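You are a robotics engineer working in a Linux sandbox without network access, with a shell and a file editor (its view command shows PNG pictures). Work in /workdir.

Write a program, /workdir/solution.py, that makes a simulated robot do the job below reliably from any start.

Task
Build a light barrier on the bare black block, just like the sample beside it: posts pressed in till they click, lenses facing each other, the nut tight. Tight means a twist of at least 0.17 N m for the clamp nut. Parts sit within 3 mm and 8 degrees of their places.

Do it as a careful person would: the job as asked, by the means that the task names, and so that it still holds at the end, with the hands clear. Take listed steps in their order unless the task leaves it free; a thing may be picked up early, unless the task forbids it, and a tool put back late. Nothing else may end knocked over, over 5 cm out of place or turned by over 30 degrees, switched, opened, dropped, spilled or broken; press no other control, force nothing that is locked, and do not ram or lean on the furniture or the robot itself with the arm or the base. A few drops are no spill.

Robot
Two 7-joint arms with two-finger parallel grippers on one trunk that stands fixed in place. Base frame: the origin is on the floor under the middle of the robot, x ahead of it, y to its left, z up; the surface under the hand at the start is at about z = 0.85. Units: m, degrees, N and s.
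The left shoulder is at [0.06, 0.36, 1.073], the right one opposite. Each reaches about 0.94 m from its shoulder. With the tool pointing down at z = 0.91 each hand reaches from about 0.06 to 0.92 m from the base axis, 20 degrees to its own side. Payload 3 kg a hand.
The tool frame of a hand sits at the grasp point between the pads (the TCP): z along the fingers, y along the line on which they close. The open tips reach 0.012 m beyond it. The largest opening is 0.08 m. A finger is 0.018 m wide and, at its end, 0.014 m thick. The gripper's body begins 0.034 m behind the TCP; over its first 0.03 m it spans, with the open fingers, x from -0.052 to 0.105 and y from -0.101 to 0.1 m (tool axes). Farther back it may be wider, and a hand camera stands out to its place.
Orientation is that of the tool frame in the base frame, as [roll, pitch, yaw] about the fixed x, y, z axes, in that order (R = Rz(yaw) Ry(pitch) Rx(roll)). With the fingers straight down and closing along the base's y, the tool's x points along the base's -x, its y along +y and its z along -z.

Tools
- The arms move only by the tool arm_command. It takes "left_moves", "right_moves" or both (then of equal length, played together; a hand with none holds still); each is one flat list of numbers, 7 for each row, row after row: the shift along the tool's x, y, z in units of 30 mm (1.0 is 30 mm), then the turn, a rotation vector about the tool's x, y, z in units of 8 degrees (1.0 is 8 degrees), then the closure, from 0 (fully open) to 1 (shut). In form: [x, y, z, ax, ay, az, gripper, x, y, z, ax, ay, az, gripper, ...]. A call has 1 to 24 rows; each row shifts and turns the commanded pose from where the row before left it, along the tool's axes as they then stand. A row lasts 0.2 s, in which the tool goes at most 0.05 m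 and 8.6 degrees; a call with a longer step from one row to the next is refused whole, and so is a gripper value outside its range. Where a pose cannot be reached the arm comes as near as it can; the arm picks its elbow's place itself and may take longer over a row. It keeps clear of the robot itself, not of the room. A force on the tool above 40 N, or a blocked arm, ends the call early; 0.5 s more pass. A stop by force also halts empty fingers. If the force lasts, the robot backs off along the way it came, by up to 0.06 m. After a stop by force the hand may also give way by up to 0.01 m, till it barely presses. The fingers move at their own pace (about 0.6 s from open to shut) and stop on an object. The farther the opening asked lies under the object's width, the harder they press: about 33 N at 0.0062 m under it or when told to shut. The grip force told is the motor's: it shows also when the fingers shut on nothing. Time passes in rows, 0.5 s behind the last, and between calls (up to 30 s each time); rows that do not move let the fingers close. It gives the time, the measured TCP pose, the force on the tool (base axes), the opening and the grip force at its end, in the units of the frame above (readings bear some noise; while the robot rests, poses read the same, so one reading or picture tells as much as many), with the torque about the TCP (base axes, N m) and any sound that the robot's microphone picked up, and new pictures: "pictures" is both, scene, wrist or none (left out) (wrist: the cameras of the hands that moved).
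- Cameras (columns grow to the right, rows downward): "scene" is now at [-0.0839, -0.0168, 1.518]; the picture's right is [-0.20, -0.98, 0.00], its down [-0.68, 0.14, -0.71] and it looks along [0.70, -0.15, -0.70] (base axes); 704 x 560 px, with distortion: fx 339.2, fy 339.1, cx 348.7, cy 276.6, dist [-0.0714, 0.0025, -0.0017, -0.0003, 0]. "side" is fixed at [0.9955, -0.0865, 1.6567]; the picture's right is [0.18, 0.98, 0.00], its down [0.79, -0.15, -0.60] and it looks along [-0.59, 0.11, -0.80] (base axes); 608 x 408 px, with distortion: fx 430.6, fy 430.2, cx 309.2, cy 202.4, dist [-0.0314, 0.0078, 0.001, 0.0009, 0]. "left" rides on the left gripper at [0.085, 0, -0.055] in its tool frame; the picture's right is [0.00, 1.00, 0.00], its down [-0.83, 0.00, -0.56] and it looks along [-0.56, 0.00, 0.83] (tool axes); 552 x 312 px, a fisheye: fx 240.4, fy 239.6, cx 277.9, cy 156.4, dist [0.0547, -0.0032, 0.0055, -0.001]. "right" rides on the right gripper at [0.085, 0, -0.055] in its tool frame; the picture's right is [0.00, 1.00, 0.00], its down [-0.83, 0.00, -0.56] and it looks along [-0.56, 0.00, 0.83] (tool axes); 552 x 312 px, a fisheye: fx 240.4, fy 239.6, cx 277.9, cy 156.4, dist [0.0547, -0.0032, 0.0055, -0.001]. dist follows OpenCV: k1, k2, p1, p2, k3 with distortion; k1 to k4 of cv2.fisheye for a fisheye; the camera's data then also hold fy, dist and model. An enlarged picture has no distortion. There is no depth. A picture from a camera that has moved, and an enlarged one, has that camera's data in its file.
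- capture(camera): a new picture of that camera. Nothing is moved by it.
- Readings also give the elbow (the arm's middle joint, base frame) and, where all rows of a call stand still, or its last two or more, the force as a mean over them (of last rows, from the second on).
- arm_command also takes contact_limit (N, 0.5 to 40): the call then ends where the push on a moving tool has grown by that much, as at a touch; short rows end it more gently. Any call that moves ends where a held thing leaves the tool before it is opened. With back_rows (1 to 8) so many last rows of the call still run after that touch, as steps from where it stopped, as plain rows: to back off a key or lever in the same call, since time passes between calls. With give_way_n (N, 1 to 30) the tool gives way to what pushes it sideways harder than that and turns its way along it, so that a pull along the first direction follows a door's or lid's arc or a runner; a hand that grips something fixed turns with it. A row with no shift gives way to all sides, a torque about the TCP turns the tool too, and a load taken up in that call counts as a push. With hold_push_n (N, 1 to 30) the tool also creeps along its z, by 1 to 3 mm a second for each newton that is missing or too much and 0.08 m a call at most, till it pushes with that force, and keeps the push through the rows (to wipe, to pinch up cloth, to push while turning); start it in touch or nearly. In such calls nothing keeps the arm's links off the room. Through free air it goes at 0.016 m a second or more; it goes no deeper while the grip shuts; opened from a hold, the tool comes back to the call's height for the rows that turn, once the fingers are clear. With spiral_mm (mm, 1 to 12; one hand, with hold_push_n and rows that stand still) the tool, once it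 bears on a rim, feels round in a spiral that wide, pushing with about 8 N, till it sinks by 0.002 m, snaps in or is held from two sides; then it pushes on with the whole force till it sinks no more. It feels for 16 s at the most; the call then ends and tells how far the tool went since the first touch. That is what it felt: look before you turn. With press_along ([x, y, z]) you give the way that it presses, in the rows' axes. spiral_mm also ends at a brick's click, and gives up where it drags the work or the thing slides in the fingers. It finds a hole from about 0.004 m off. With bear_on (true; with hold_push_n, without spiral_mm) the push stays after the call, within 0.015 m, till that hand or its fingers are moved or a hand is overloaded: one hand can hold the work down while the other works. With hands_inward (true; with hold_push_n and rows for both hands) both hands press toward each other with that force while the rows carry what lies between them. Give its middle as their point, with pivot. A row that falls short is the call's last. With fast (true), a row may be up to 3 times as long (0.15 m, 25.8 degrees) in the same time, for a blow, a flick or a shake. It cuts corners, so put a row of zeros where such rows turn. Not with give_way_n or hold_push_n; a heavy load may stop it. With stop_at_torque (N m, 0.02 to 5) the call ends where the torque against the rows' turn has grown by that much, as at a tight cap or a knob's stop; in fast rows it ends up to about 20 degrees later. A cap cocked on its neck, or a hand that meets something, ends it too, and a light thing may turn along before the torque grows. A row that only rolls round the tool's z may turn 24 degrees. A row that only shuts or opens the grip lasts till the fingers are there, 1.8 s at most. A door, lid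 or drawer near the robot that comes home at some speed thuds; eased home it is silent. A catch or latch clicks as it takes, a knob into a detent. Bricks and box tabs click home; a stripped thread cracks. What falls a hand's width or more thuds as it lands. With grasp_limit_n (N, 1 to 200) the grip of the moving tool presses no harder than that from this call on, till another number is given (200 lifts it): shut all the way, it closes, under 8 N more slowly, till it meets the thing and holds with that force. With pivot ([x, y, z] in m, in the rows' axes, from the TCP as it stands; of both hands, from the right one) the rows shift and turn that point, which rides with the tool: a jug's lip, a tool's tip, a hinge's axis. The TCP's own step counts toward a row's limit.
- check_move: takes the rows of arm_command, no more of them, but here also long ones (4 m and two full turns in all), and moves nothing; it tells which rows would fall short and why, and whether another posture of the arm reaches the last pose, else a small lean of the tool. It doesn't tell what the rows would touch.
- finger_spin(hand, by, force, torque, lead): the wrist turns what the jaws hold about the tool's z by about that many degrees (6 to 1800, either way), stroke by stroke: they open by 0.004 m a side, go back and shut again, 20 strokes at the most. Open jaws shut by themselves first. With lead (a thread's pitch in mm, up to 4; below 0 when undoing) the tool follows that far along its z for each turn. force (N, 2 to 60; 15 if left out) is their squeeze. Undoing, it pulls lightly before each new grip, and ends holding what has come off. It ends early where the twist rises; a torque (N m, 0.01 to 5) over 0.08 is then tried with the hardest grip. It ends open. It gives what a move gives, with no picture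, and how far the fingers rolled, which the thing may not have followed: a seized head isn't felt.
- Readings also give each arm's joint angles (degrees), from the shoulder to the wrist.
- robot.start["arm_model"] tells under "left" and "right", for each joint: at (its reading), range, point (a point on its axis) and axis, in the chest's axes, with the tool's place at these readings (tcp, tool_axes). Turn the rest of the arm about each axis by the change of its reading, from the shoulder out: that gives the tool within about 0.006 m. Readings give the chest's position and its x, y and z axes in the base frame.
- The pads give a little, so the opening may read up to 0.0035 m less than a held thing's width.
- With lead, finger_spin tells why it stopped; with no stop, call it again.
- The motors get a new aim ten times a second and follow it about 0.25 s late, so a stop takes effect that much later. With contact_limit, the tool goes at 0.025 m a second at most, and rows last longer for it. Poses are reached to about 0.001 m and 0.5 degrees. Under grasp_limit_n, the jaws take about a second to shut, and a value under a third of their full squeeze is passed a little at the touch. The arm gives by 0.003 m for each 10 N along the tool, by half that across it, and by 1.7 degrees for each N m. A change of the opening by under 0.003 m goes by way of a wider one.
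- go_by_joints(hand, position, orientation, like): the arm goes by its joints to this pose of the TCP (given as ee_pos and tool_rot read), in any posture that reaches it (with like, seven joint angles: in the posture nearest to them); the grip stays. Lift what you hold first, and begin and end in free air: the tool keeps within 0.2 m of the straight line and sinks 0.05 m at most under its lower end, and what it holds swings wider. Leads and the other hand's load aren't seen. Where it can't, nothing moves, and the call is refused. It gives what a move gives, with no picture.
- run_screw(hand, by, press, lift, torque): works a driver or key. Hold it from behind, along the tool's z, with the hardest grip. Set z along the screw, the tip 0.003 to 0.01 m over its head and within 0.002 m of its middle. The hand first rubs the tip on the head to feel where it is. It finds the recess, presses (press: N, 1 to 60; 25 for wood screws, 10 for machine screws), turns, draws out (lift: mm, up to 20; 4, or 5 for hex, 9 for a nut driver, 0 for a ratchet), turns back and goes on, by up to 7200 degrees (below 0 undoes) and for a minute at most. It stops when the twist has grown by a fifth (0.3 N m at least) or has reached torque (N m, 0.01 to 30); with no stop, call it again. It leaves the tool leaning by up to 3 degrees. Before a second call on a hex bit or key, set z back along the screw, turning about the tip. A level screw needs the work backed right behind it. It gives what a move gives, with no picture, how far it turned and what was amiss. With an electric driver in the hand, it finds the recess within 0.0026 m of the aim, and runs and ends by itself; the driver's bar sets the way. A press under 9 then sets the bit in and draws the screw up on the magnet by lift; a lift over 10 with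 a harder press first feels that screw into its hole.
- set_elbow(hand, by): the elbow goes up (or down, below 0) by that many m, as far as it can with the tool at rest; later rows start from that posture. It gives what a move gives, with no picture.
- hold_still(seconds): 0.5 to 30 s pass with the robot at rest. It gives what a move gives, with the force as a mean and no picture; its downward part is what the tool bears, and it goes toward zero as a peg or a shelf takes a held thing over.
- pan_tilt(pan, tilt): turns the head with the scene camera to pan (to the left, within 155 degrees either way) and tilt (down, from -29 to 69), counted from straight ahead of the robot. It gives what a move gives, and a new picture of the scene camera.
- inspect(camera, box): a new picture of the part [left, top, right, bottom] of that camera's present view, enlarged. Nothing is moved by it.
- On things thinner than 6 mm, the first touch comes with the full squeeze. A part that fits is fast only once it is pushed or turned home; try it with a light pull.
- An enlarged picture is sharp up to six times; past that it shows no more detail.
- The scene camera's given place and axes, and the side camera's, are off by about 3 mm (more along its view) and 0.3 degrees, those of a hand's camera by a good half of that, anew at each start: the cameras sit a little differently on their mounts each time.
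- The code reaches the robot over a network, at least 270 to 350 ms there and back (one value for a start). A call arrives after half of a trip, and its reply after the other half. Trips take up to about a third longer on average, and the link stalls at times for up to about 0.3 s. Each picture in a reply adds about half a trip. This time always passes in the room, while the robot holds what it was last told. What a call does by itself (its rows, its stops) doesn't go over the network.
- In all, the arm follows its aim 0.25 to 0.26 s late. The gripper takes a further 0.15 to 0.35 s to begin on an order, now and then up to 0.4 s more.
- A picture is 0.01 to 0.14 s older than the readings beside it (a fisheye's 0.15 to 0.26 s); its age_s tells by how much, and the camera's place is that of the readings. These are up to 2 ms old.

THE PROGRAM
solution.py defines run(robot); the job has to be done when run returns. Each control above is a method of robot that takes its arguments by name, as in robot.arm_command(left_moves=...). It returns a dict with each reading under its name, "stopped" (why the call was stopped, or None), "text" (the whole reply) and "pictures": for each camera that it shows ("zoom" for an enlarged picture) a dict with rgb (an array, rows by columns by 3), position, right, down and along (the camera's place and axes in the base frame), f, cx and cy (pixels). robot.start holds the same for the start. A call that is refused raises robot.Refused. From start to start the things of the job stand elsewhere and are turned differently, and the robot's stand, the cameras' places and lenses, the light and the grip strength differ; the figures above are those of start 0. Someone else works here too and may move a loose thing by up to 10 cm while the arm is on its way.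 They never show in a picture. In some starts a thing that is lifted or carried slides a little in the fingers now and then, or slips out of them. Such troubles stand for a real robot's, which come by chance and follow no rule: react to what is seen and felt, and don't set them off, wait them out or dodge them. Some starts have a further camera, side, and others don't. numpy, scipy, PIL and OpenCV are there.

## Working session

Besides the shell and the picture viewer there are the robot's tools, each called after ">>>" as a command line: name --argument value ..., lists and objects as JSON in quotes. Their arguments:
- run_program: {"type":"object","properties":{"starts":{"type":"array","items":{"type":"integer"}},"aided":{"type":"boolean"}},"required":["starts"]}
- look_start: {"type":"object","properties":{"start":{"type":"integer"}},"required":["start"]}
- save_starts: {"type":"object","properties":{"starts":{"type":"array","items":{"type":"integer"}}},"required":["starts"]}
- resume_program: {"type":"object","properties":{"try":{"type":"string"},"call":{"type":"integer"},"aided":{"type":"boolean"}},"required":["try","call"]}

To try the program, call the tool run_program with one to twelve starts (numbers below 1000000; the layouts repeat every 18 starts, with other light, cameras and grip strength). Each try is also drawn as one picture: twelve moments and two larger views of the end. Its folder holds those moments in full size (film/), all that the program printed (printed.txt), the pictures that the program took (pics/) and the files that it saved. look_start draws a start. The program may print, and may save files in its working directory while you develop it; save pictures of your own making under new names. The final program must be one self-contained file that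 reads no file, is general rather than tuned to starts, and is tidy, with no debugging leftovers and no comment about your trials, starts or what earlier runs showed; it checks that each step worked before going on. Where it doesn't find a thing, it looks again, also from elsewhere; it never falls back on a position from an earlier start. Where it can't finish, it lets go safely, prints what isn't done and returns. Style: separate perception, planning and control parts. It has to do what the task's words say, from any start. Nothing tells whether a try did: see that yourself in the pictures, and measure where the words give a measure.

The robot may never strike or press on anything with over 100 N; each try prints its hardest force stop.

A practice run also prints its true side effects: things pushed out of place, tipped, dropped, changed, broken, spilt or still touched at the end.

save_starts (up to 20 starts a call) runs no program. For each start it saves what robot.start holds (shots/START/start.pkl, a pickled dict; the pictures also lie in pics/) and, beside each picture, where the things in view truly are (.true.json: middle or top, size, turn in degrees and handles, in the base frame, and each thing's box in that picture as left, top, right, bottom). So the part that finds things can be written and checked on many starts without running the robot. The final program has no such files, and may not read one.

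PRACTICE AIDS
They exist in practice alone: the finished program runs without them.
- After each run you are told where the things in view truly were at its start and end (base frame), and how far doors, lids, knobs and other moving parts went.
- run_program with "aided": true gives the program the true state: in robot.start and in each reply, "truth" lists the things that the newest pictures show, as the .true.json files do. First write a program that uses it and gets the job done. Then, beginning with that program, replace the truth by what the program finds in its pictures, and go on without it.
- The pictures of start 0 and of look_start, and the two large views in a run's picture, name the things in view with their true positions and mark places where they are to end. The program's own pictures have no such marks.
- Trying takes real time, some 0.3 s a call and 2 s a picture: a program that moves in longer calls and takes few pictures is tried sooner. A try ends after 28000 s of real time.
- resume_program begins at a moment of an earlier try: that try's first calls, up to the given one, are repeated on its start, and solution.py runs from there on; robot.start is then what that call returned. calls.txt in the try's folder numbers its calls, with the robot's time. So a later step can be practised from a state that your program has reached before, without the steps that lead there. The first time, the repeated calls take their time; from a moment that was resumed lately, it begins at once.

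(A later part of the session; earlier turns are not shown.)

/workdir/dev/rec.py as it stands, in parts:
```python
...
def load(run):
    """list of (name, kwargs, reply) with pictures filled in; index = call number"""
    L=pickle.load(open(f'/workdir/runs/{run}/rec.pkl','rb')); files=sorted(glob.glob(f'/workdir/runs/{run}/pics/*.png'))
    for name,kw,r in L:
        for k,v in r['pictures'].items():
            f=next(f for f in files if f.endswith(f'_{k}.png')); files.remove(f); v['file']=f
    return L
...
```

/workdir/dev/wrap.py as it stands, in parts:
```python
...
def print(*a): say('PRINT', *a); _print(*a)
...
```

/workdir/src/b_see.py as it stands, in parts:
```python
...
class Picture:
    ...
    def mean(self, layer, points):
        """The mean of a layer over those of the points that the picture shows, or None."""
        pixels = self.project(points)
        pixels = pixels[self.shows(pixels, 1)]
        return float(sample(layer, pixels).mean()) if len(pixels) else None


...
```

```bash
cd /workdir && sed -n '140,400p' runs/019_start1/log.txt | cut -c1-200 | grep -v fit_held; tail -22 runs/019_start4/log.txt | cut -c1-200
```

```text
 378.9 #212 examine_load w26.5 true-off [ 1.1 -0.3  0.8] 0.3 tilt 1
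 382.6 #215 fit_block [-0.1  0.1 -0.  -0.   0.   0. ] 0.87 n90 err [-0.4  0.8  0. ] 0.5
 382.6 #216 examine_load w26.5 true-off [-0.1 -0.7  1.2] 0.2
 385.4 #218 examine_load w26.5 true-off [-0.4 -0.3 -0.1] 0.2
 405.9 #221 press (6, 4) snap False z 31.9
 405.9 #222 examine_load w26.5 true-off [-0.3  0.5 -0. ] 0.5 tilt 1
 407.9 #223     {'contact_limit': 8} stopped in row 3 (right hand): the force on the tool changed by as much as was asked; the commanded pose now lies on the row's line, as far along as t []
 409.3 #224 TROUBLE insert the amplifier is caught
 409.3 #224 PRINT Trying again: the amplifier is caught.
 446.1 #250 survey green[ 684.6 -106.3] brass[573.6 -33.2] red[370.   60.5] blue[617.  15.] yellow[474.8  71.2]
 451.0 #252 TROUBLE view the left hand cannot get a view
 451.0 #252 PRINT Trying again: the left hand cannot get a view.
 470.6 #259 locate_part yellow n2 0.92 tilt 175
 470.6 #259 examine_part yellow face 0 tilt 0 err [-0.   0.2  0. ] -0.6
 470.6 #259 mount done
 482.4 #264 locate_part green n2 0.79 tilt 3
 482.4 #264 examine_part green face 0 tilt 0 err [0.7 0.3 0.5] -0.3
 482.4 #264 plan_step clamp strap right cost 4.0 lean 0 tilt 0 at [ 0.   0.  13.5] 
 487.9 #267 fit_part green [-0.5  0.1 -0.  -0.  -0.  -0. ] 1.00 err [0.2 0.5 0.5] -0.3
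 490.6 #269 fit_part green [ 0.   0.3  0.  -0.   0.   0. ] 1.00 err [0.3 0.7 0.5] -0.3
 494.6 #272 pick done
 501.6 #275 fit_block [ 0.1 -0.1  0.   0.1 -0.   0. ] 1.00 n103 err [0.6 0.6 0. ] -0.4
 501.6 #276 examine_load w17.5 true-off [ 0.8 -0.5 -0.2] -0.5
 504.5 #278 examine_load w17.5 true-off [ 0.4 -0.4 -0.3] 0.1
 513.9 #281     {'hold_push_n': 6, 'spiral_mm': 2} stopped in row 5 (right hand): it sank and bears again, or is held from two sides; the commanded pose is now the measured one []
 513.9 #281 press (6, 2) snap False z 46.1
 513.9 #282 examine_load w17.5 true-off [ 0.5  0.4 -0.2] 0.4
 517.6 #285 fit_part green [ 0.2  0.2  0.3 -0.   0.  -0. ] 1.00 err [0.4 0.6 0.8] 0.6
 517.6 #285 height_above green 0.3 err [0.2 0.4 0.5] 0.6
 517.6 #285 insert done
 517.6 #285 mount done
 526.5 #289 locate_part brass n2 0.72 tilt 3
 526.5 #289 examine_part brass face 0 tilt 0 err [-0.3 -0.   0.4] -3.3
 526.5 #289 plan_step clamp nut right cost 2.7 lean 0 tilt 0 at [ 0.  0. 15.] 
 531.6 #292 fit_part brass [-0.2  0.3  0.  -0.  -0.   0. ] 0.82 err [-0.5  0.3  0.4] -3.3
 534.3 #294 fit_part brass [ 0.1  0.6  0.  -0.  -0.   0. ] 0.82 err [-0.4  0.9  0.4] -3.3
 541.6 #300 pick done
 546.4 #303 fit_block [-0.5 -0.   0.   0.1 -0.  -0. ] 1.00 n35 err [0.2 1.  0. ] -0.3
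 546.4 #304 examine_load w22.7 true-off [-0.2  0.7  0. ] -3.3
 549.3 #306 examine_load w22.7 true-off [-0.3  0.7 -0.5] -3.3
 563.5 #312     {'hold_push_n': 6, 'spiral_mm': 2} stopped in row 5 (right hand): it sank and bears again, or is held from two sides; the commanded pose is now the measured one []
 563.5 #312 press (6, 2) snap False z 60.9
 563.5 #313 examine_load w22.7 true-off [0.5 0.5 0.3] -1.9
 567.0 #316 fit_part brass [-0.   0.   0.4  0.   0.  -0. ] 0.91 err [0.3 0.2 0.8] -2.3
 567.0 #316 height_above brass 0.4 err [0.4 0.2 0.4] -2.3
 567.0 #316 insert done
 567.0 #316 mount done
 573.9 #318 fit_block [ 0.6 -0.1 -0.  -0.2 -0.  -0. ] 1.00 n71 err [0.5 0.5 0. ] -0.5
 584.3 #323 roll 240 True wind 120 w23.1 T 0.01 nut [(0.918, -148.0)]
 597.3 #330 roll 240 True wind 120 w23.1 T 0.06 nut [(0.918, -148.0)]
 609.0 #336 roll 240 True wind 121 w23.1 T 0.01 nut [(0.918, -148.0)]
 619.0 #343 settle left [0.2 1.4 0.5] 0.1
 624.3 #345 roll 240 True wind 120 w23.1 T 0.0 nut [(0.918, -148.0)]
 637.4 #352 roll 240 True wind 120 w23.1 T -0.01 nut [(0.918, -148.0)]
 650.3 #359 roll 240 True wind 121 w23.1 T -0.01 nut [(0.918, -148.0)]
 663.2 #366 roll 240 True wind 120 w22.9 T -0.05 nut [(0.918, -148.0)]
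 672.6 #370 roll 240 True wind 121 w23.1 T -0.01 nut [(0.918, -148.0)]
 683.6 #375 roll 240 True wind 120 w23.3 T -0.03 nut [(0.918, -148.0)]
 694.7 #382     {'stop_at_torque': 0.08} stopped in row 2 (right hand): the torque grew by the amount asked; the commanded pose is now the measured one []
 694.7 #382 roll 240 False wind -108 w22.9 T -0.03 nut [(0.918, -148.0)]
 695.9 #384 fit_part brass [ 0.  -0.   0.2 -0.   0.   0. ] 1.00 err [ 0.6 -0.3  0.6] -2.5
 695.9 #384 height_above brass 0.2 err [ 0.6 -0.3  0.4] -2.5
 697.9 #385 run_nut_down done
 701.9 #387 fit_holder 0.76 n135 err [0.5 0.4 0. ] -0.0
 701.9 #387 plan_step post right cost 1.6 lean 0 tilt 0 at [ 0.  0. 34.] 
 707.3 #390 fit_holder 0.69 n116 err [ 0.4 -0.3  0. ] -0.2
 711.2 #392 fit_holder 0.54 n88 err [ 0.3 -0.1  0. ] -0.1
 714.3 #394 pick done
 719.2 #397 fit_block [-0.2 -0.1  0.   0.1  0.   0. ] 1.00 n66 err [0.3 0.6 0. ] -0.4
 719.2 #397 examine_load w15.4 true-off [-0.9  0.1  0.6] -0.4
 721.4 #398 examine_load w15.4 true-off [ -0.5   0.3 -15.9] -0.5
 726.7 #403 settle left [-0.7  0.7  0.2] 0.1
 729.4 #404     {'hold_push_n': 6, 'spiral_mm': 2} stopped in row 5 (right hand): it sank and bears again, or is held from two sides; the commanded pose is now the measured one ['heard: snap']
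 729.4 #404 press (6, 2) snap True z 28.4
 732.3 #406 insert done
 732.3 #406 mount done
 735.1 #408 fit_holder 0.78 n139 err [0.5 0.9 0. ] 0.2
 735.1 #408 plan_step post right cost 1.9 lean 0 tilt 0 at [ 0.  0. 36.] 
 737.4 #411 fit_holder 0.78 n138 err [0.6 0.8 0. ] 0.1
 741.4 #413 fit_holder 0.43 n71 err [-1.6 -2.9  0. ] -0.2
 741.4 #413 TROUBLE recheck the post holder is not where it was
 741.4 #413 PRINT Trying again: the post holder is not where it was.
 743.9 #415 fit_holder 0.77 n137 err [0.6 0.9 0. ] 0.2
 743.9 #415 plan_step post right cost 2.2 lean 0 tilt 0 at [ 0.  0. 34.] 
 748.0 #418 fit_holder 0.52 n87 err [0.3 0.5 0. ] 0.1
 751.9 #420 fit_holder 0.50 n59 err [0.2 0.1 0. ] 0.6
 755.0 #422 pick done
 760.3 #425 fit_block [ 0.1 -0.3 -0.   0.1 -0.  -0. ] 1.00 n60 err [0.1 0.3 0. ] -0.3
 760.3 #425 examine_load w15.7 true-off [ 0.  -0.  -0.2] 0.4 tilt 1
 762.5 #426 examine_load w15.7 true-off [ -0.5  -0.1 -14.7] 0.5 tilt 1
 767.7 #431 settle left [ 0.1  0.6 -1. ] 0.2
 771.0 #432     {'hold_push_n': 6, 'spiral_mm': 2} stopped in row 5 (right hand): it sank and bears again, or is held from two sides; the commanded pose is now the measured one ['heard: snap']
 771.0 #432 press (6, 2) snap True z 28.1
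 773.8 #434 insert done
 773.8 #434 mount done
 780.4 #438 locate_part red n2 0.81 tilt 179
 780.4 #438 examine_part red face 0 tilt 0 err [ 0.7 -0.3  0. ] 0.4
 780.4 #438 plan_step sender head right cost 1.8 lean 0 tilt 0 at [ 0.  0. 16.] 
 784.4 #441 fit_part red [ 0.1  0.  -0.  -0.4  0.  -0. ] 1.00 err [ 0.8 -0.3  0. ] 0.1
 787.4 #443 fit_part red [-0.2  0.2 -0.   0.  -0.   0. ] 1.00 err [ 0.6 -0.2  0. ] 0.1
 790.3 #445 pick done
 795.4 #448 fit_block [-0.1  0.2  0.   0.   0.   0. ] 1.00 n81 err [0.2 0.5 0. ] -0.3
 795.4 #449 examine_load w15.4 true-off [ 0.4  0.2 -0.3] 0.1
 798.3 #451 examine_load w15.4 true-off [ 0.  -0.3 -0.4] 0.2
 803.6 #453     {'hold_push_n': 6, 'spiral_mm': 2} stopped in row 5 (right hand): it sank and bears again, or is held from two sides; the commanded pose is now the measured one []
 803.6 #453 press (6, 2) snap False z 80.2
 803.6 #454 examine_load w15.4 true-off [-0.2 -0.4  0.2] -0.4
 807.4 #457 fit_part red [-0.  -0.   0.1 -0.   0.  -0. ] 0.98 err [ 0.1 -0.1  0.1] -0.3
 807.4 #457 height_above red 0.1 err [ 0.1 -0.1  0. ] -0.3
 807.4 #457 insert done
 807.4 #457 mount done
 814.4 #461 locate_part blue n2 0.62 tilt 179
 814.4 #461 examine_part blue face 0 tilt 0 err [-0.   0.4  0. ] 0.2
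 814.4 #461 plan_step receiver head right cost 8.5 lean 0 tilt 0 at [ 3.5  0.  16. ] RELAY
 835.1 #464 fit_part blue [ 0.3 -0.5 -0.  -0.   0.  -0. ] 1.00 err [ 0.3 -0.1  0. ] 0.1
 838.0 #466 fit_part blue [-0.6  0.1 -0.   0.6 -0.   0. ] 0.97 err [-0.3  0.1  0. ] 0.7
 841.0 #468 pick done
 845.8 #471 examine_load w22.1 true-off [0.1 0.1 0.8] 0.1
 851.3 #474 set_down done
 856.8 #478 locate_part blue n2 0.92 tilt 1
 865.2 #481 locate_part blue n3 0.83 tilt 2
 865.2 #481 examine_part blue face 0 tilt 0 err [ 0.8 -0.1  0. ] -1.3
 865.2 #481 plan_step receiver head right cost 2.1 lean 0 tilt 0 at [ 0.  0. 16.] 
 873.7 #485 fit_part blue [-0.2  0.3 -0.   0.9 -0.  -0. ] 1.00 err [0.6 0.2 0. ] -0.4
 876.6 #487 fit_part blue [-0.3 -0.3 -0.  -0.5  0.  -0. ] 0.93 err [ 0.3 -0.1  0. ] -0.9
 882.4 #492 settle left [ 1.  -0.1  0.5] 0.2
 883.8 #493 pick done
 891.4 #496 fit_block [-0.1  0.1  0.  -0.2 -0.   0. ] 1.00 n48 err [0.2 0.7 0. ] -0.4
 891.4 #497 examine_load w15.4 true-off [-0.7  0.4  0.3] -0.2
 894.3 #499 examine_load w15.4 true-off [-0.1  0.2  0.1] -0.4
 904.7 #505     {'hold_push_n': 6, 'spiral_mm': 2} stopped in row 5 (right hand): it sank and bears again, or is held from two sides; the commanded pose is now the measured one []
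 904.7 #505 press (6, 2) snap False z 80.1
 904.7 #506 examine_load w15.4 true-off [-0.3 -0.2  0.1] -0.4
 908.1 #509 fit_part blue [ 0.  -0.1 -0.1  0.  -0.   0. ] 1.00 err [ 0.5  0.  -0.1] -0.4
 908.1 #509 height_above blue -0.1 err [0.5 0.1 0. ] -0.4
 908.1 #509 insert done
 908.1 #509 mount done
 912.0 #511 fit_block [ 0.3 -0.1 -0.   0.1 -0.  -0. ] 1.00 n60 err [0.3 0.4 0. ] -0.3
 917.0 #514 steady_torque -0.020
 921.7 #518 roll 3 True wind -97 w23.0 T 0.09 nut [(0.912, -148.0)]
 922.7 #519 roll 3 True wind -94 w23.0 T 0.08 nut [(0.912, -148.0)]
 923.8 #520 roll 3 True wind -91 w23.0 T 0.17 nut [(0.912, -148.0)]
 924.8 #521 roll 3 True wind -89 w23.0 T 0.17 nut [(0.912, -148.0)]
 925.8 #522 roll 3 True wind -85 w22.9 T 0.18 nut [(0.912, -148.0)]
 926.9 #523 roll 3 True wind -82 w22.9 T 0.19 nut [(0.912, -148.0)]
 927.9 #524 roll 3 True wind -79 w22.9 T 0.15 nut [(0.912, -148.0)]
 928.9 #525 roll 3 True wind -76 w22.9 T 0.17 nut [(0.912, -148.0)]
 930.0 #526 roll 3 True wind -73 w22.7 T 0.08 nut [(0.912, -148.0)]
 931.0 #527 roll 3 True wind -70 w22.9 T 0.12 nut [(0.912, -148.0)]
 932.0 #528 roll 3 True wind -67 w22.7 T 0.05 nut [(0.912, -148.0)]
 933.0 #529 roll 3 True wind -65 w22.7 T 0.21 nut [(0.912, -148.0)]
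 934.1 #530 roll 3 True wind -61 w22.7 T 0.22 nut [(0.912, -148.0)]
 936.2 #532 steady_torque 0.157
 943.6 #537 roll 3 True wind -97 w22.8 T 0.05 nut [(0.912, -148.0)]
 944.6 #538 roll 3 True wind -94 w22.6 T 0.15 nut [(0.912, -148.0)]
 945.6 #539 roll 3 True wind -92 w22.6 T 0.23 nut [(0.912, -148.0)]
 947.7 #541 steady_torque 0.133
 952.6 #545 roll 3 True wind -97 w23.0 T 0.0 nut [(0.912, -148.0)]
 953.7 #546 roll 3 True wind -94 w23.0 T 0.08 nut [(0.912, -148.0)]
 954.7 #547 roll 3 True wind -92 w23.0 T 0.18 nut [(0.912, -148.0)]
 955.8 #548 roll 3 True wind -89 w23.0 T 0.32 nut [(0.912, -148.0)]
 957.9 #550 steady_torque 0.203
 961.1 #552 tighten_nut done
 969.6 #555 PRINT The light barrier is built.
 696.6 #375     {'hold_push_n': 6, 'spiral_mm': 2} stopped in row 5 (right hand): it sank and bears again, or is held from two sides; the commanded pose is now the measured one []
 696.6 #375 press (6, 2) snap False z 31.8
 696.6 #376 fit_held yellow [-0.4 -0.  -0.2  0.  14.2 -0. ] 0.85 err [-0.4 -0.1  0. ] 0.6
 696.6 #376 examine_load w26.6 true-off [-0.1 -0.4 -0.2] 0.6
 700.2 #379 fit_block [-0.1  0.1 -0.  -0.   0.   0. ] 0.87 n90 err [ 0.1 -0.1  0. ] -0.2
 700.2 #380 fit_held yellow [ 0.4  0.1 -0.5 -0.  -0.4  0. ] 0.88 err [0.8 0.2 0.3] 0.0
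 700.2 #380 examine_load w26.6 true-off [ 0.5  0.5 -0.2] 0.0
 702.9 #382 fit_held yellow [ 0.2  0.1 -0.6  0.1 -0.4  0. ] 0.80 err [-0.1 -0.8  0.4] 0.0
 702.9 #382 examine_load w26.6 true-off [-0.1 -0.6 -0.3] 0.1
 726.2 #388 press (6, 2) snap False z 31.9
 726.2 #389 fit_held yellow [-0.   0.  -0.4  0.1  0.   0. ] 0.77 err [-0.5 -0.3  0.3] -0.3
 726.2 #389 examine_load w26.6 true-off [-0.5 -0.3 -0.1] -0.2
 728.2 #390     {'contact_limit': 8} stopped in row 3 (right hand): the force on the tool changed by as much as was asked; the commanded pose now lies on the row's line, as far along as t []
 729.9 #391 TROUBLE insert the amplifier is caught
 729.9 #391 PRINT Trying again: the amplifier is caught.
 732.7 #393 TROUBLE view the right hand cannot get a view
 732.7 #393 PRINT Trying again: the right hand cannot get a view.
 732.7 #393 TROUBLE view the right hand cannot get a view
 732.7 #393 PRINT Trying again: the right hand cannot get a view.
 732.7 #393 TROUBLE view the right hand cannot get a view
 732.7 #393 PRINT Giving up: the right hand cannot get a view.
 740.7 #396 PRINT Not done: the amplifier is not in its place; the clamp strap is not in its place; the clamp nut is not in its place; the post is not in its place; the post is not in its place; the s
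```

```bash
cd /workdir && grep -n "def tighten" -A48 old/src_016/e_job.py | head -90; for s in 1 4 5 7 8; do echo == $s; grep -h "roll\|stop_at_torque" runs/016_start$s/log.txt | tail -7 | cut -c1-170; done
```

```text
353:    def tighten(self):
354-        world = self.world
355-        stud = carry(world.block, [*STUD, 73])
356-        hand = self.scout.ready(self.scout.side_for(stud))
357-        start = tool_pose(*stud, heading_at(hand.side, stud, 120 * MIRROR[hand.side]))
358-        hand.opening = 33
359-        hand.travel(raised(start, 25), world.obstacles())
360-        self.scout.examine_block(hand)
361-        start = frame(*(carry(world.block, [*STUD, 73]) - stud)) @ start
362-        hand.lower(start)
363-        for _ in range(16):
364-            hand.settle(start, 0.5)
365-            self.check_seated(hand, NUT, raised(NUT_SEAT, 3))
366-            hand.shut(8)
367-            free = hand.roll(240, 20, stop_at_torque=0.08)
368-            hand.open(33)
369-            hand.roll(-240 if free else -((heading_of(start) - heading_of(hand.aim)) % 360), 24)
370-            if not free:
371-                hand.settle(start, 0.5)
372-                hand.shut()
373-                if not hand.roll(48, 2, stop_at_torque=0.28):
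374-                    break
375-                hand.open(33)
376-                hand.roll(-48, 24)
377-        for limit in (0.28, 0.28, 0.22):
378-            hand.open(33)
379-            hand.shut()
380-            hand.roll(20, 1, stop_at_torque=limit)
381-        hand.open(33)
382-        self.check_seated(hand, NUT, NUT_SEAT)
383-        hand.rise(35)
384-
385-
386-def run(robot):
387-    builder = Builder(robot)
388-    try:
389-        builder.build()
390-        print('The light barrier is built.')
391-    except Trouble as trouble:
392-        print(f'Not finished: {trouble}.')
393-    for hand in builder.hands.values():
394-        builder.scout.park(hand)
== 1
 321.2 #189 roll 48 False wind -100 w22.8 F [-0.4  1.5  0.3] nut [(0.913, 104.0)]
 325.4 #192     {'stop_at_torque': 0.28} stopped in row 3 (right hand): the torque grew by the amount asked; the commanded pose is now the measured one []
 325.4 #192 roll 20 False wind -100 w22.8 F [ 0.1 -0.2  0.7] nut [(0.913, 104.0)]
 331.1 #195     {'stop_at_torque': 0.28} stopped in row 5 (right hand): the torque grew by the amount asked; the commanded pose is now the measured one []
 331.1 #195 roll 20 False wind -96 w22.9 F [ 0.2  1.6 -0.5] nut [(0.913, 104.0)]
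 335.2 #198     {'stop_at_torque': 0.22} stopped in row 3 (right hand): the torque grew by the amount asked; the commanded pose is now the measured one []
 335.2 #198 roll 20 False wind -96 w22.7 F [ 1.1  2.6 -0.9] nut [(0.913, 104.0)]
== 4
== 5
 326.9 #182 roll 48 False wind -84 w22.5 F [ 0.5  0.8 -0.6] nut [(0.913, -164.0)]
 331.4 #185     {'stop_at_torque': 0.28} stopped in row 3 (right hand): the torque grew by the amount asked; the commanded pose is now the measured one []
 331.4 #185 roll 20 False wind -84 w22.6 F [1.  0.1 0.1] nut [(0.913, -164.0)]
 335.4 #188     {'stop_at_torque': 0.28} stopped in row 3 (right hand): the torque grew by the amount asked; the commanded pose is now the measured one []
 335.4 #188 roll 20 False wind -83 w22.5 F [0.4 1.2 0. ] nut [(0.913, -164.0)]
 339.7 #191     {'stop_at_torque': 0.22} stopped in row 2 (right hand): the torque grew by the amount asked; the commanded pose is now the measured one []
 339.7 #191 roll 20 False wind -82 w22.7 F [1.6 1.1 0.5] nut [(0.913, -164.0)]
== 7
 311.5 #185 roll 48 False wind 91 w22.6 F [ 0.2  0.7 -0.1] nut [(0.912, 97.0)]
 315.8 #188     {'stop_at_torque': 0.28} stopped in row 3 (left hand): the torque grew by the amount asked; the commanded pose is now the measured one []
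 315.8 #188 roll 20 False wind 90 w22.8 F [ 0.2 -0.1  0.3] nut [(0.912, 97.0)]
 320.1 #191     {'stop_at_torque': 0.28} stopped in row 3 (left hand): the torque grew by the amount asked; the commanded pose is now the measured one []
 320.1 #191 roll 20 False wind 89 w22.6 F [ 0.3 -0.3  0.3] nut [(0.912, 97.0)]
 324.4 #194     {'stop_at_torque': 0.22} stopped in row 3 (left hand): the torque grew by the amount asked; the commanded pose is now the measured one []
 324.4 #194 roll 20 False wind 88 w22.7 F [ 0.2 -0.4 -0.3] nut [(0.912, 97.0)]
== 8
 305.9 #191 roll 48 False wind 100 w22.1 F [-0.1  0.9  2.3] nut [(0.912, -174.0)]
 310.5 #194     {'stop_at_torque': 0.28} stopped in row 3 (left hand): the torque grew by the amount asked; the commanded pose is now the measured one []
 310.5 #194 roll 20 False wind 99 w22.4 F [-1.   0.7  0.2] nut [(0.912, -174.0)]
 315.4 #197     {'stop_at_torque': 0.28} stopped in row 4 (left hand): the torque grew by the amount asked; the commanded pose is now the measured one []
 315.4 #197 roll 20 False wind 97 w22.4 F [-1.3  0.7 -0.2] nut [(0.912, -174.0)]
 319.6 #200     {'stop_at_torque': 0.22} stopped in row 3 (left hand): the torque grew by the amount asked; the commanded pose is now the measured one []
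 319.6 #200 roll 20 False wind 96 w22.3 F [ 2.1 -0.8  0.3] nut [(0.912, -174.0)]
```

```bash
cd /workdir/dev && python3 - <<'E'
from off import *
L=load('019_start1')
print(L[514][2]['text'])
for i in range(512,553):
    n,kw,r=L[i]
    if 'right_ee_pos' in r: print(i,r['t'],r['right_ee_pos'],r['right_tool_rot'],r['right_ft_force'],r['right_wrist_torque'],r['right_grip_width'],r['right_grasp_force'])
T=np.array([r['left_wrist_torque'] for n,kw,r in L[300:] if 'left_ee_pos' in r]); print(T.mean(0),T.std(0))
E
grep -l finger_spin /workdir/runs/*/calls.txt | head
```

```text
t: 917.0
left_ee_pos: [0.359, 0.4303, 1.148]
left_tool_rot: [-179.8, 0.2, 179.9]
left_ft_force: [-0.1, 0.3, -0.6]
left_mean force: [0.01, 0.19, -0.15]
left_wrist_torque: [0.0, 0.04, 0.01]
left_grip_width: 0.0394
left_grasp_force: 0.1
left_joint angles: [19.8, -52.3, -24.3, 147.3, -19.0, 82.5, 6.8]
left_elbow: [-0.1199, 0.4604, 1.327]
right_ee_pos: [0.5103, 0.0694, 0.9235]
right_tool_rot: [-179.9, -0.1, 8.6]
right_ft_force: [-0.2, 0.0, -0.2]
right_mean force: [-0.1, 0.3, -0.33]
right_wrist_torque: [-0.01, 0.0, -0.02]
right_grip_width: 0.0334
right_grasp_force: 0.0
right_joint angles: [44.9, 22.6, -1.4, 110.7, 0.7, 46.6, -145.5]
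right_elbow: [0.2003, -0.2221, 1.334]
right joints allow a turn about the tool's z of: [300.0, -70.0]
chest position: [-0.0001, 0.0, 1.0729]
chest axes: [[1.0, 0.0, 0.0], [0.0, 1.0, 0.0], [0.0, 0.0, 1.0]]
head pan, tilt: [0.0, 49.0]
512 915.0 [0.5099, 0.0697, 0.9231] [-179.9, -0.1, 8.6] [-0.2, 0.6, -0.8] [-0.01, -0.03, -0.05] 0.0334 0.1
513 916.0 [0.5103, 0.0694, 0.9236] [-179.9, -0.1, 8.6] [0.0, -0.5, -0.1] [0.01, 0.0, 0.01] 0.0334 0.1
514 917.0 [0.5103, 0.0694, 0.9235] [-179.9, -0.1, 8.6] [-0.2, 0.0, -0.2] [-0.01, 0.0, -0.02] 0.0334 0.0
515 918.1 [0.5092, 0.0695, 0.9224] [-179.9, -0.1, 8.6] [0.3, 0.2, -1.0] [-0.01, 0.02, 0.0] 0.0334 0.1
516 919.2 [0.5092, 0.0684, 0.9227] [-179.9, -0.1, 8.6] [-0.3, 0.8, -0.3] [0.0, -0.01, 0.03] 0.0334 0.0
517 920.7 [0.509, 0.0682, 0.9228] [-180.0, -0.1, 8.7] [0.2, 3.1, 0.2] [-0.04, -0.02, 0.02] 0.023 30.8
518 921.7 [0.509, 0.0683, 0.9228] [180.0, -0.1, 5.9] [1.0, 3.1, 0.1] [-0.02, 0.01, 0.09] 0.023 31.5
519 922.7 [0.509, 0.0682, 0.9228] [180.0, -0.1, 2.9] [1.6, 3.4, -1.1] [-0.03, -0.01, 0.08] 0.023 30.7
520 923.8 [0.509, 0.0682, 0.9228] [180.0, -0.1, -0.1] [0.3, 1.6, -0.6] [0.01, -0.02, 0.17] 0.023 30.7
521 924.8 [0.509, 0.0682, 0.9228] [179.9, -0.1, -2.8] [0.1, 3.1, -0.3] [0.0, 0.01, 0.17] 0.023 31.1
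522 925.8 [0.5089, 0.0682, 0.9228] [179.9, -0.2, -6.0] [2.6, 1.5, 0.7] [0.03, 0.01, 0.18] 0.0229 31.1
523 926.9 [0.5085, 0.0684, 0.9228] [180.0, -0.3, -9.0] [3.1, 3.3, -0.4] [-0.04, -0.02, 0.19] 0.0229 31.0
524 927.9 [0.508, 0.0685, 0.9228] [-180.0, -0.1, -12.1] [1.1, 3.6, 1.2] [0.05, -0.01, 0.15] 0.0229 30.6
525 928.9 [0.5084, 0.0685, 0.9228] [180.0, 0.0, -15.1] [-0.7, 3.6, -0.1] [-0.02, 0.03, 0.17] 0.0229 31.3
526 930.0 [0.5089, 0.0684, 0.9228] [180.0, 0.0, -18.1] [-0.9, 3.1, 0.7] [-0.14, 0.04, 0.08] 0.0227 30.7
527 931.0 [0.5085, 0.0685, 0.9228] [-180.0, 0.1, -21.1] [2.8, 5.2, 0.0] [-0.07, 0.0, 0.12] 0.0229 31.2
528 932.0 [0.5087, 0.0685, 0.9228] [180.0, 0.2, -24.2] [0.1, 4.1, 0.6] [0.02, 0.02, 0.05] 0.0227 31.1
529 933.0 [0.5086, 0.0686, 0.9228] [-179.9, 0.3, -26.8] [1.4, 3.3, -0.3] [0.0, -0.03, 0.21] 0.0227 31.3
530 934.1 [0.5083, 0.0688, 0.9228] [-179.9, 0.3, -29.8] [1.4, 3.1, -0.2] [-0.03, 0.05, 0.22] 0.0227 30.8
531 935.1 [0.5083, 0.0688, 0.9228] [-179.9, 0.3, -30.0] [-1.3, 2.5, 1.8] [-0.03, -0.03, 0.13] 0.0226 30.8
532 936.2 [0.5083, 0.0688, 0.9228] [-179.9, 0.3, -30.1] [-0.4, 2.9, 1.5] [0.0, 0.01, 0.12] 0.0226 30.8
533 938.9 [0.5083, 0.0688, 0.9228] [-179.9, 0.3, -30.1] [0.5, -0.4, 0.4] [0.0, -0.03, 0.01] 0.0327 0.1
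534 940.1 [0.5098, 0.0676, 0.9231] [-180.0, 0.1, 8.9] [-0.6, -0.2, 0.4] [-0.01, 0.01, -0.01] 0.0327 0.1
535 941.1 [0.5097, 0.0684, 0.923] [-180.0, 0.1, 8.6] [-0.4, -0.1, 0.1] [0.02, 0.02, -0.01] 0.0327 0.0
536 942.6 [0.5098, 0.0683, 0.9229] [-180.0, 0.1, 8.6] [0.5, 0.3, 0.7] [-0.07, -0.03, -0.01] 0.0229 31.4
537 943.6 [0.5098, 0.0683, 0.9229] [180.0, 0.1, 5.8] [0.4, -0.2, -0.1] [0.0, 0.03, 0.05] 0.0228 30.9
538 944.6 [0.51, 0.0683, 0.9229] [-180.0, 0.1, 3.0] [0.1, -1.2, 2.9] [-0.03, -0.06, 0.15] 0.0226 30.7
539 945.6 [0.51, 0.0682, 0.9228] [-180.0, 0.0, 0.1] [0.2, -1.0, 2.9] [-0.01, -0.03, 0.23] 0.0226 30.4
540 946.7 [0.51, 0.0682, 0.9228] [180.0, 0.0, 0.0] [0.7, 0.0, 2.5] [-0.15, 0.05, 0.12] 0.0225 30.8
541 947.7 [0.51, 0.0682, 0.9228] [180.0, 0.0, -0.1] [0.4, 1.5, 1.2] [-0.02, 0.02, 0.05] 0.0225 30.8
542 949.2 [0.5097, 0.0683, 0.9218] [180.0, 0.1, -0.3] [0.3, -0.4, 1.2] [-0.04, 0.0, -0.02] 0.0328 0.1
543 950.2 [0.5097, 0.0684, 0.9231] [-180.0, 0.0, 8.7] [0.7, 0.0, -1.2] [0.02, 0.0, 0.03] 0.0328 0.0
544 951.6 [0.5099, 0.0683, 0.9232] [-180.0, 0.0, 8.7] [0.1, 0.0, 0.0] [-0.04, -0.01, 0.01] 0.0231 30.5
545 952.6 [0.5098, 0.0682, 0.9232] [180.0, 0.0, 5.9] [-0.1, 0.2, 0.1] [0.08, 0.06, 0.0] 0.023 31.2
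546 953.7 [0.5097, 0.0681, 0.9231] [-179.9, -0.1, 2.9] [2.3, 3.2, 0.9] [0.06, 0.03, 0.08] 0.023 31.2
547 954.7 [0.5096, 0.0681, 0.9231] [-180.0, -0.2, 0.2] [-0.1, -0.1, 0.1] [0.06, -0.05, 0.18] 0.023 31.1
548 955.8 [0.5098, 0.0681, 0.9231] [179.9, -0.2, -2.8] [-0.3, -2.8, 0.4] [0.1, -0.01, 0.32] 0.023 30.9
549 956.8 [0.5098, 0.0681, 0.9231] [179.9, -0.2, -3.0] [1.0, -3.0, -0.5] [0.04, -0.04, 0.17] 0.023 30.6
550 957.9 [0.5098, 0.0681, 0.9231] [179.9, -0.2, -3.1] [0.6, -2.2, -0.4] [-0.01, -0.04, 0.12] 0.023 31.0
551 959.7 [0.5097, 0.0681, 0.9231] [179.9, -0.2, -3.1] [-0.4, 0.0, -0.1] [0.01, -0.01, 0.02] 0.0328 0.0
552 961.1 [0.5095, 0.0693, 0.959] [179.9, -0.2, -3.1] [0.9, 0.4, -0.6] [0.02, 0.03, 0.03] 0.0328 0.0
[-0. -0. -0.] [0.02 0.02 0.02]
/workdir/runs/006_start0/calls.txt
/workdir/runs/007_start0/calls.txt
/workdir/runs/011_start0/calls.txt
```

```bash
cd /workdir/dev && python3 rec.py 019_start1 223 259 | cut -c1-150; python3 rec.py 019_start1 pic 4 226 228 232 233 234 235 250 252
```

```text
223 6 {'contact_limit': 8} 407.9 [0.4828, 0.0949, 0.8967] [-179.6, -0.8, -45.3] [1.4, -0.2, -0.4] 0.0266 [24.2, 27.1, 24.4, 111.3, -16.8, 44.5, -76.4]
224 1 {} 409.3 [0.4826, 0.095, 0.8973] [-179.5, -0.8, -45.3] [-0.5, -0.4, 0.1] 0.0381 [24.2, 27.1, 24.5, 111.3, -16.7, 44.5, -76.5] ["right joints all
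225 8 {} 411.8 [0.4836, 0.0965, 1.0064] [-179.8, -0.1, -88.3] [-0.4, -1.0, -0.9] 0.0381 [27.3, 17.4, 21.7, 106.7, -7.9, 57.3, -39.4] ["right joints al
226 inspect {'camera': 'right', 'box': [163, 6, 396, 239]}
227 17 {} 416.8 [0.4815, 0.1072, 0.9353] [-179.8, -0.1, 142.7] [-0.1, -0.3, 0.2] 0.0381 [43.8, 22.8, 4.5, 108.3, -2.3, 49.2, 86.7] ["right joints allo
228 inspect {'camera': 'right', 'box': [192, 62, 368, 238]}
229 inspect {'camera': 'right', 'box': [192, 62, 368, 238]}
230 15 {} 422.0 [0.3543, -0.4308, 1.1496] [179.5, 0.2, -180.0] [-0.7, -0.2, -0.5] 0.0381 [20.9, -53.7, -25.1, 147.5, -19.7, 83.6, 7.6] ["right joints 
231 pan_tilt {'pan': 0, 'tilt': 49}
232 inspect {'camera': 'scene', 'box': [80, 139, 578, 407]}
233 inspect {'camera': 'scene', 'box': [280, 207, 578, 407]}
234 inspect {'camera': 'scene', 'box': [80, 207, 379, 407]}
235 inspect {'camera': 'scene', 'box': [296, 139, 523, 273]}
236 inspect {'camera': 'scene', 'box': [145, 139, 372, 273]}
237 inspect {'camera': 'side', 'box': [69, 95, 491, 408]}
238 inspect {'camera': 'side', 'box': [214, 192, 483, 408]}
239 inspect {'camera': 'side', 'box': [69, 167, 349, 398]}
240 inspect {'camera': 'side', 'box': [266, 114, 491, 304]}
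241 inspect {'camera': 'side', 'box': [140, 95, 374, 271]}
242 12 {} 433.5 [0.3874, -0.0261, 1.0688] [-179.8, -0.4, -89.5] [-0.6, -0.9, 0.0] 0.0381 [65.1, -14.0, -18.5, 133.7, -5.5, 59.9, -40.6] ["right joints
243 inspect {'camera': 'right', 'box': [107, 0, 417, 309]}
244 6 {} 436.2 [0.3933, 0.1784, 1.0718] [179.9, 0.0, -76.8] [0.6, 0.1, 0.8] 0.0381 [72.4, 15.4, -15.8, 98.8, 4.6, 66.5, -47.9] ["right joints allow a 
245 inspect {'camera': 'right', 'box': [109, 0, 417, 308]}
246 8 {} 439.2 [0.5905, -0.0226, 1.0707] [-179.9, 0.2, -102.8] [-0.5, 0.5, -0.6] 0.0381 [55.0, 15.2, -25.0, 100.2, 7.1, 65.9, -49.4] ["right joints al
247 inspect {'camera': 'right', 'box': [106, 0, 415, 308]}
248 12 {} 443.4 [0.3565, -0.4303, 1.1493] [179.6, 0.1, 179.6] [-0.1, 1.5, 0.1] 0.0381 [24.3, -54.5, -27.3, 147.1, -21.7, 84.4, 10.2] ["right joints al
249 9 {} 446.1 [0.5884, 0.2042, 1.0701] [179.9, 0.1, 118.8] [0.2, -0.3, 0.7] 0.0394 [24.5, 0.6, -8.1, 118.0, 0.1, 61.3, -44.9] ["left joints allow a t
250 inspect {'camera': 'left', 'box': [139, 0, 448, 308]}
251 16 {} 451.0 [0.4761, 0.0727, 0.9719] [-179.8, 0.4, -114.7] [-0.2, -0.2, 0.2] 0.0394 [31.5, 0.5, 3.2, 133.9, -0.7, 45.6, 100.5] ["left joints allow
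252 inspect {'camera': 'left', 'box': [161, 4, 397, 240]}
253 24 {} 457.9 [0.4871, 0.1048, 0.9719] [180.0, -0.3, 56.2] [0.2, 0.0, -0.6] 0.0394 [28.0, -0.8, 3.0, 135.4, -0.4, 45.3, -92.6] ["left joints allow a
254 9 {} 460.5 [0.4926, 0.1181, 0.9719] [179.9, -0.4, -14.7] [-0.2, 0.1, 0.0] 0.0394 [27.1, -1.2, 2.2, 136.0, 0.1, 44.8, -165.5] ["left joints allow a
255 inspect {'camera': 'left', 'box': [162, 8, 397, 243]}
256 20 {} 466.0 [0.4905, 0.0788, 0.9324] [179.8, 0.2, 126.6] [0.3, -1.0, 0.5] 0.0394 [30.1, 5.9, 3.0, 133.9, -0.7, 40.0, -19.7] ["left joints allow a 
257 inspect {'camera': 'left', 'box': [160, 15, 353, 209]}
258 16 {} 470.6 [0.4661, 0.0951, 0.948] [-179.8, 0.1, -128.0] [-0.3, 0.0, -0.2] 0.0394 [31.4, -0.3, 1.7, 139.1, -0.1, 41.0, 85.1] ["left joints allow 
259 inspect {'camera': 'left', 'box': [196, 55, 363, 221]}
```

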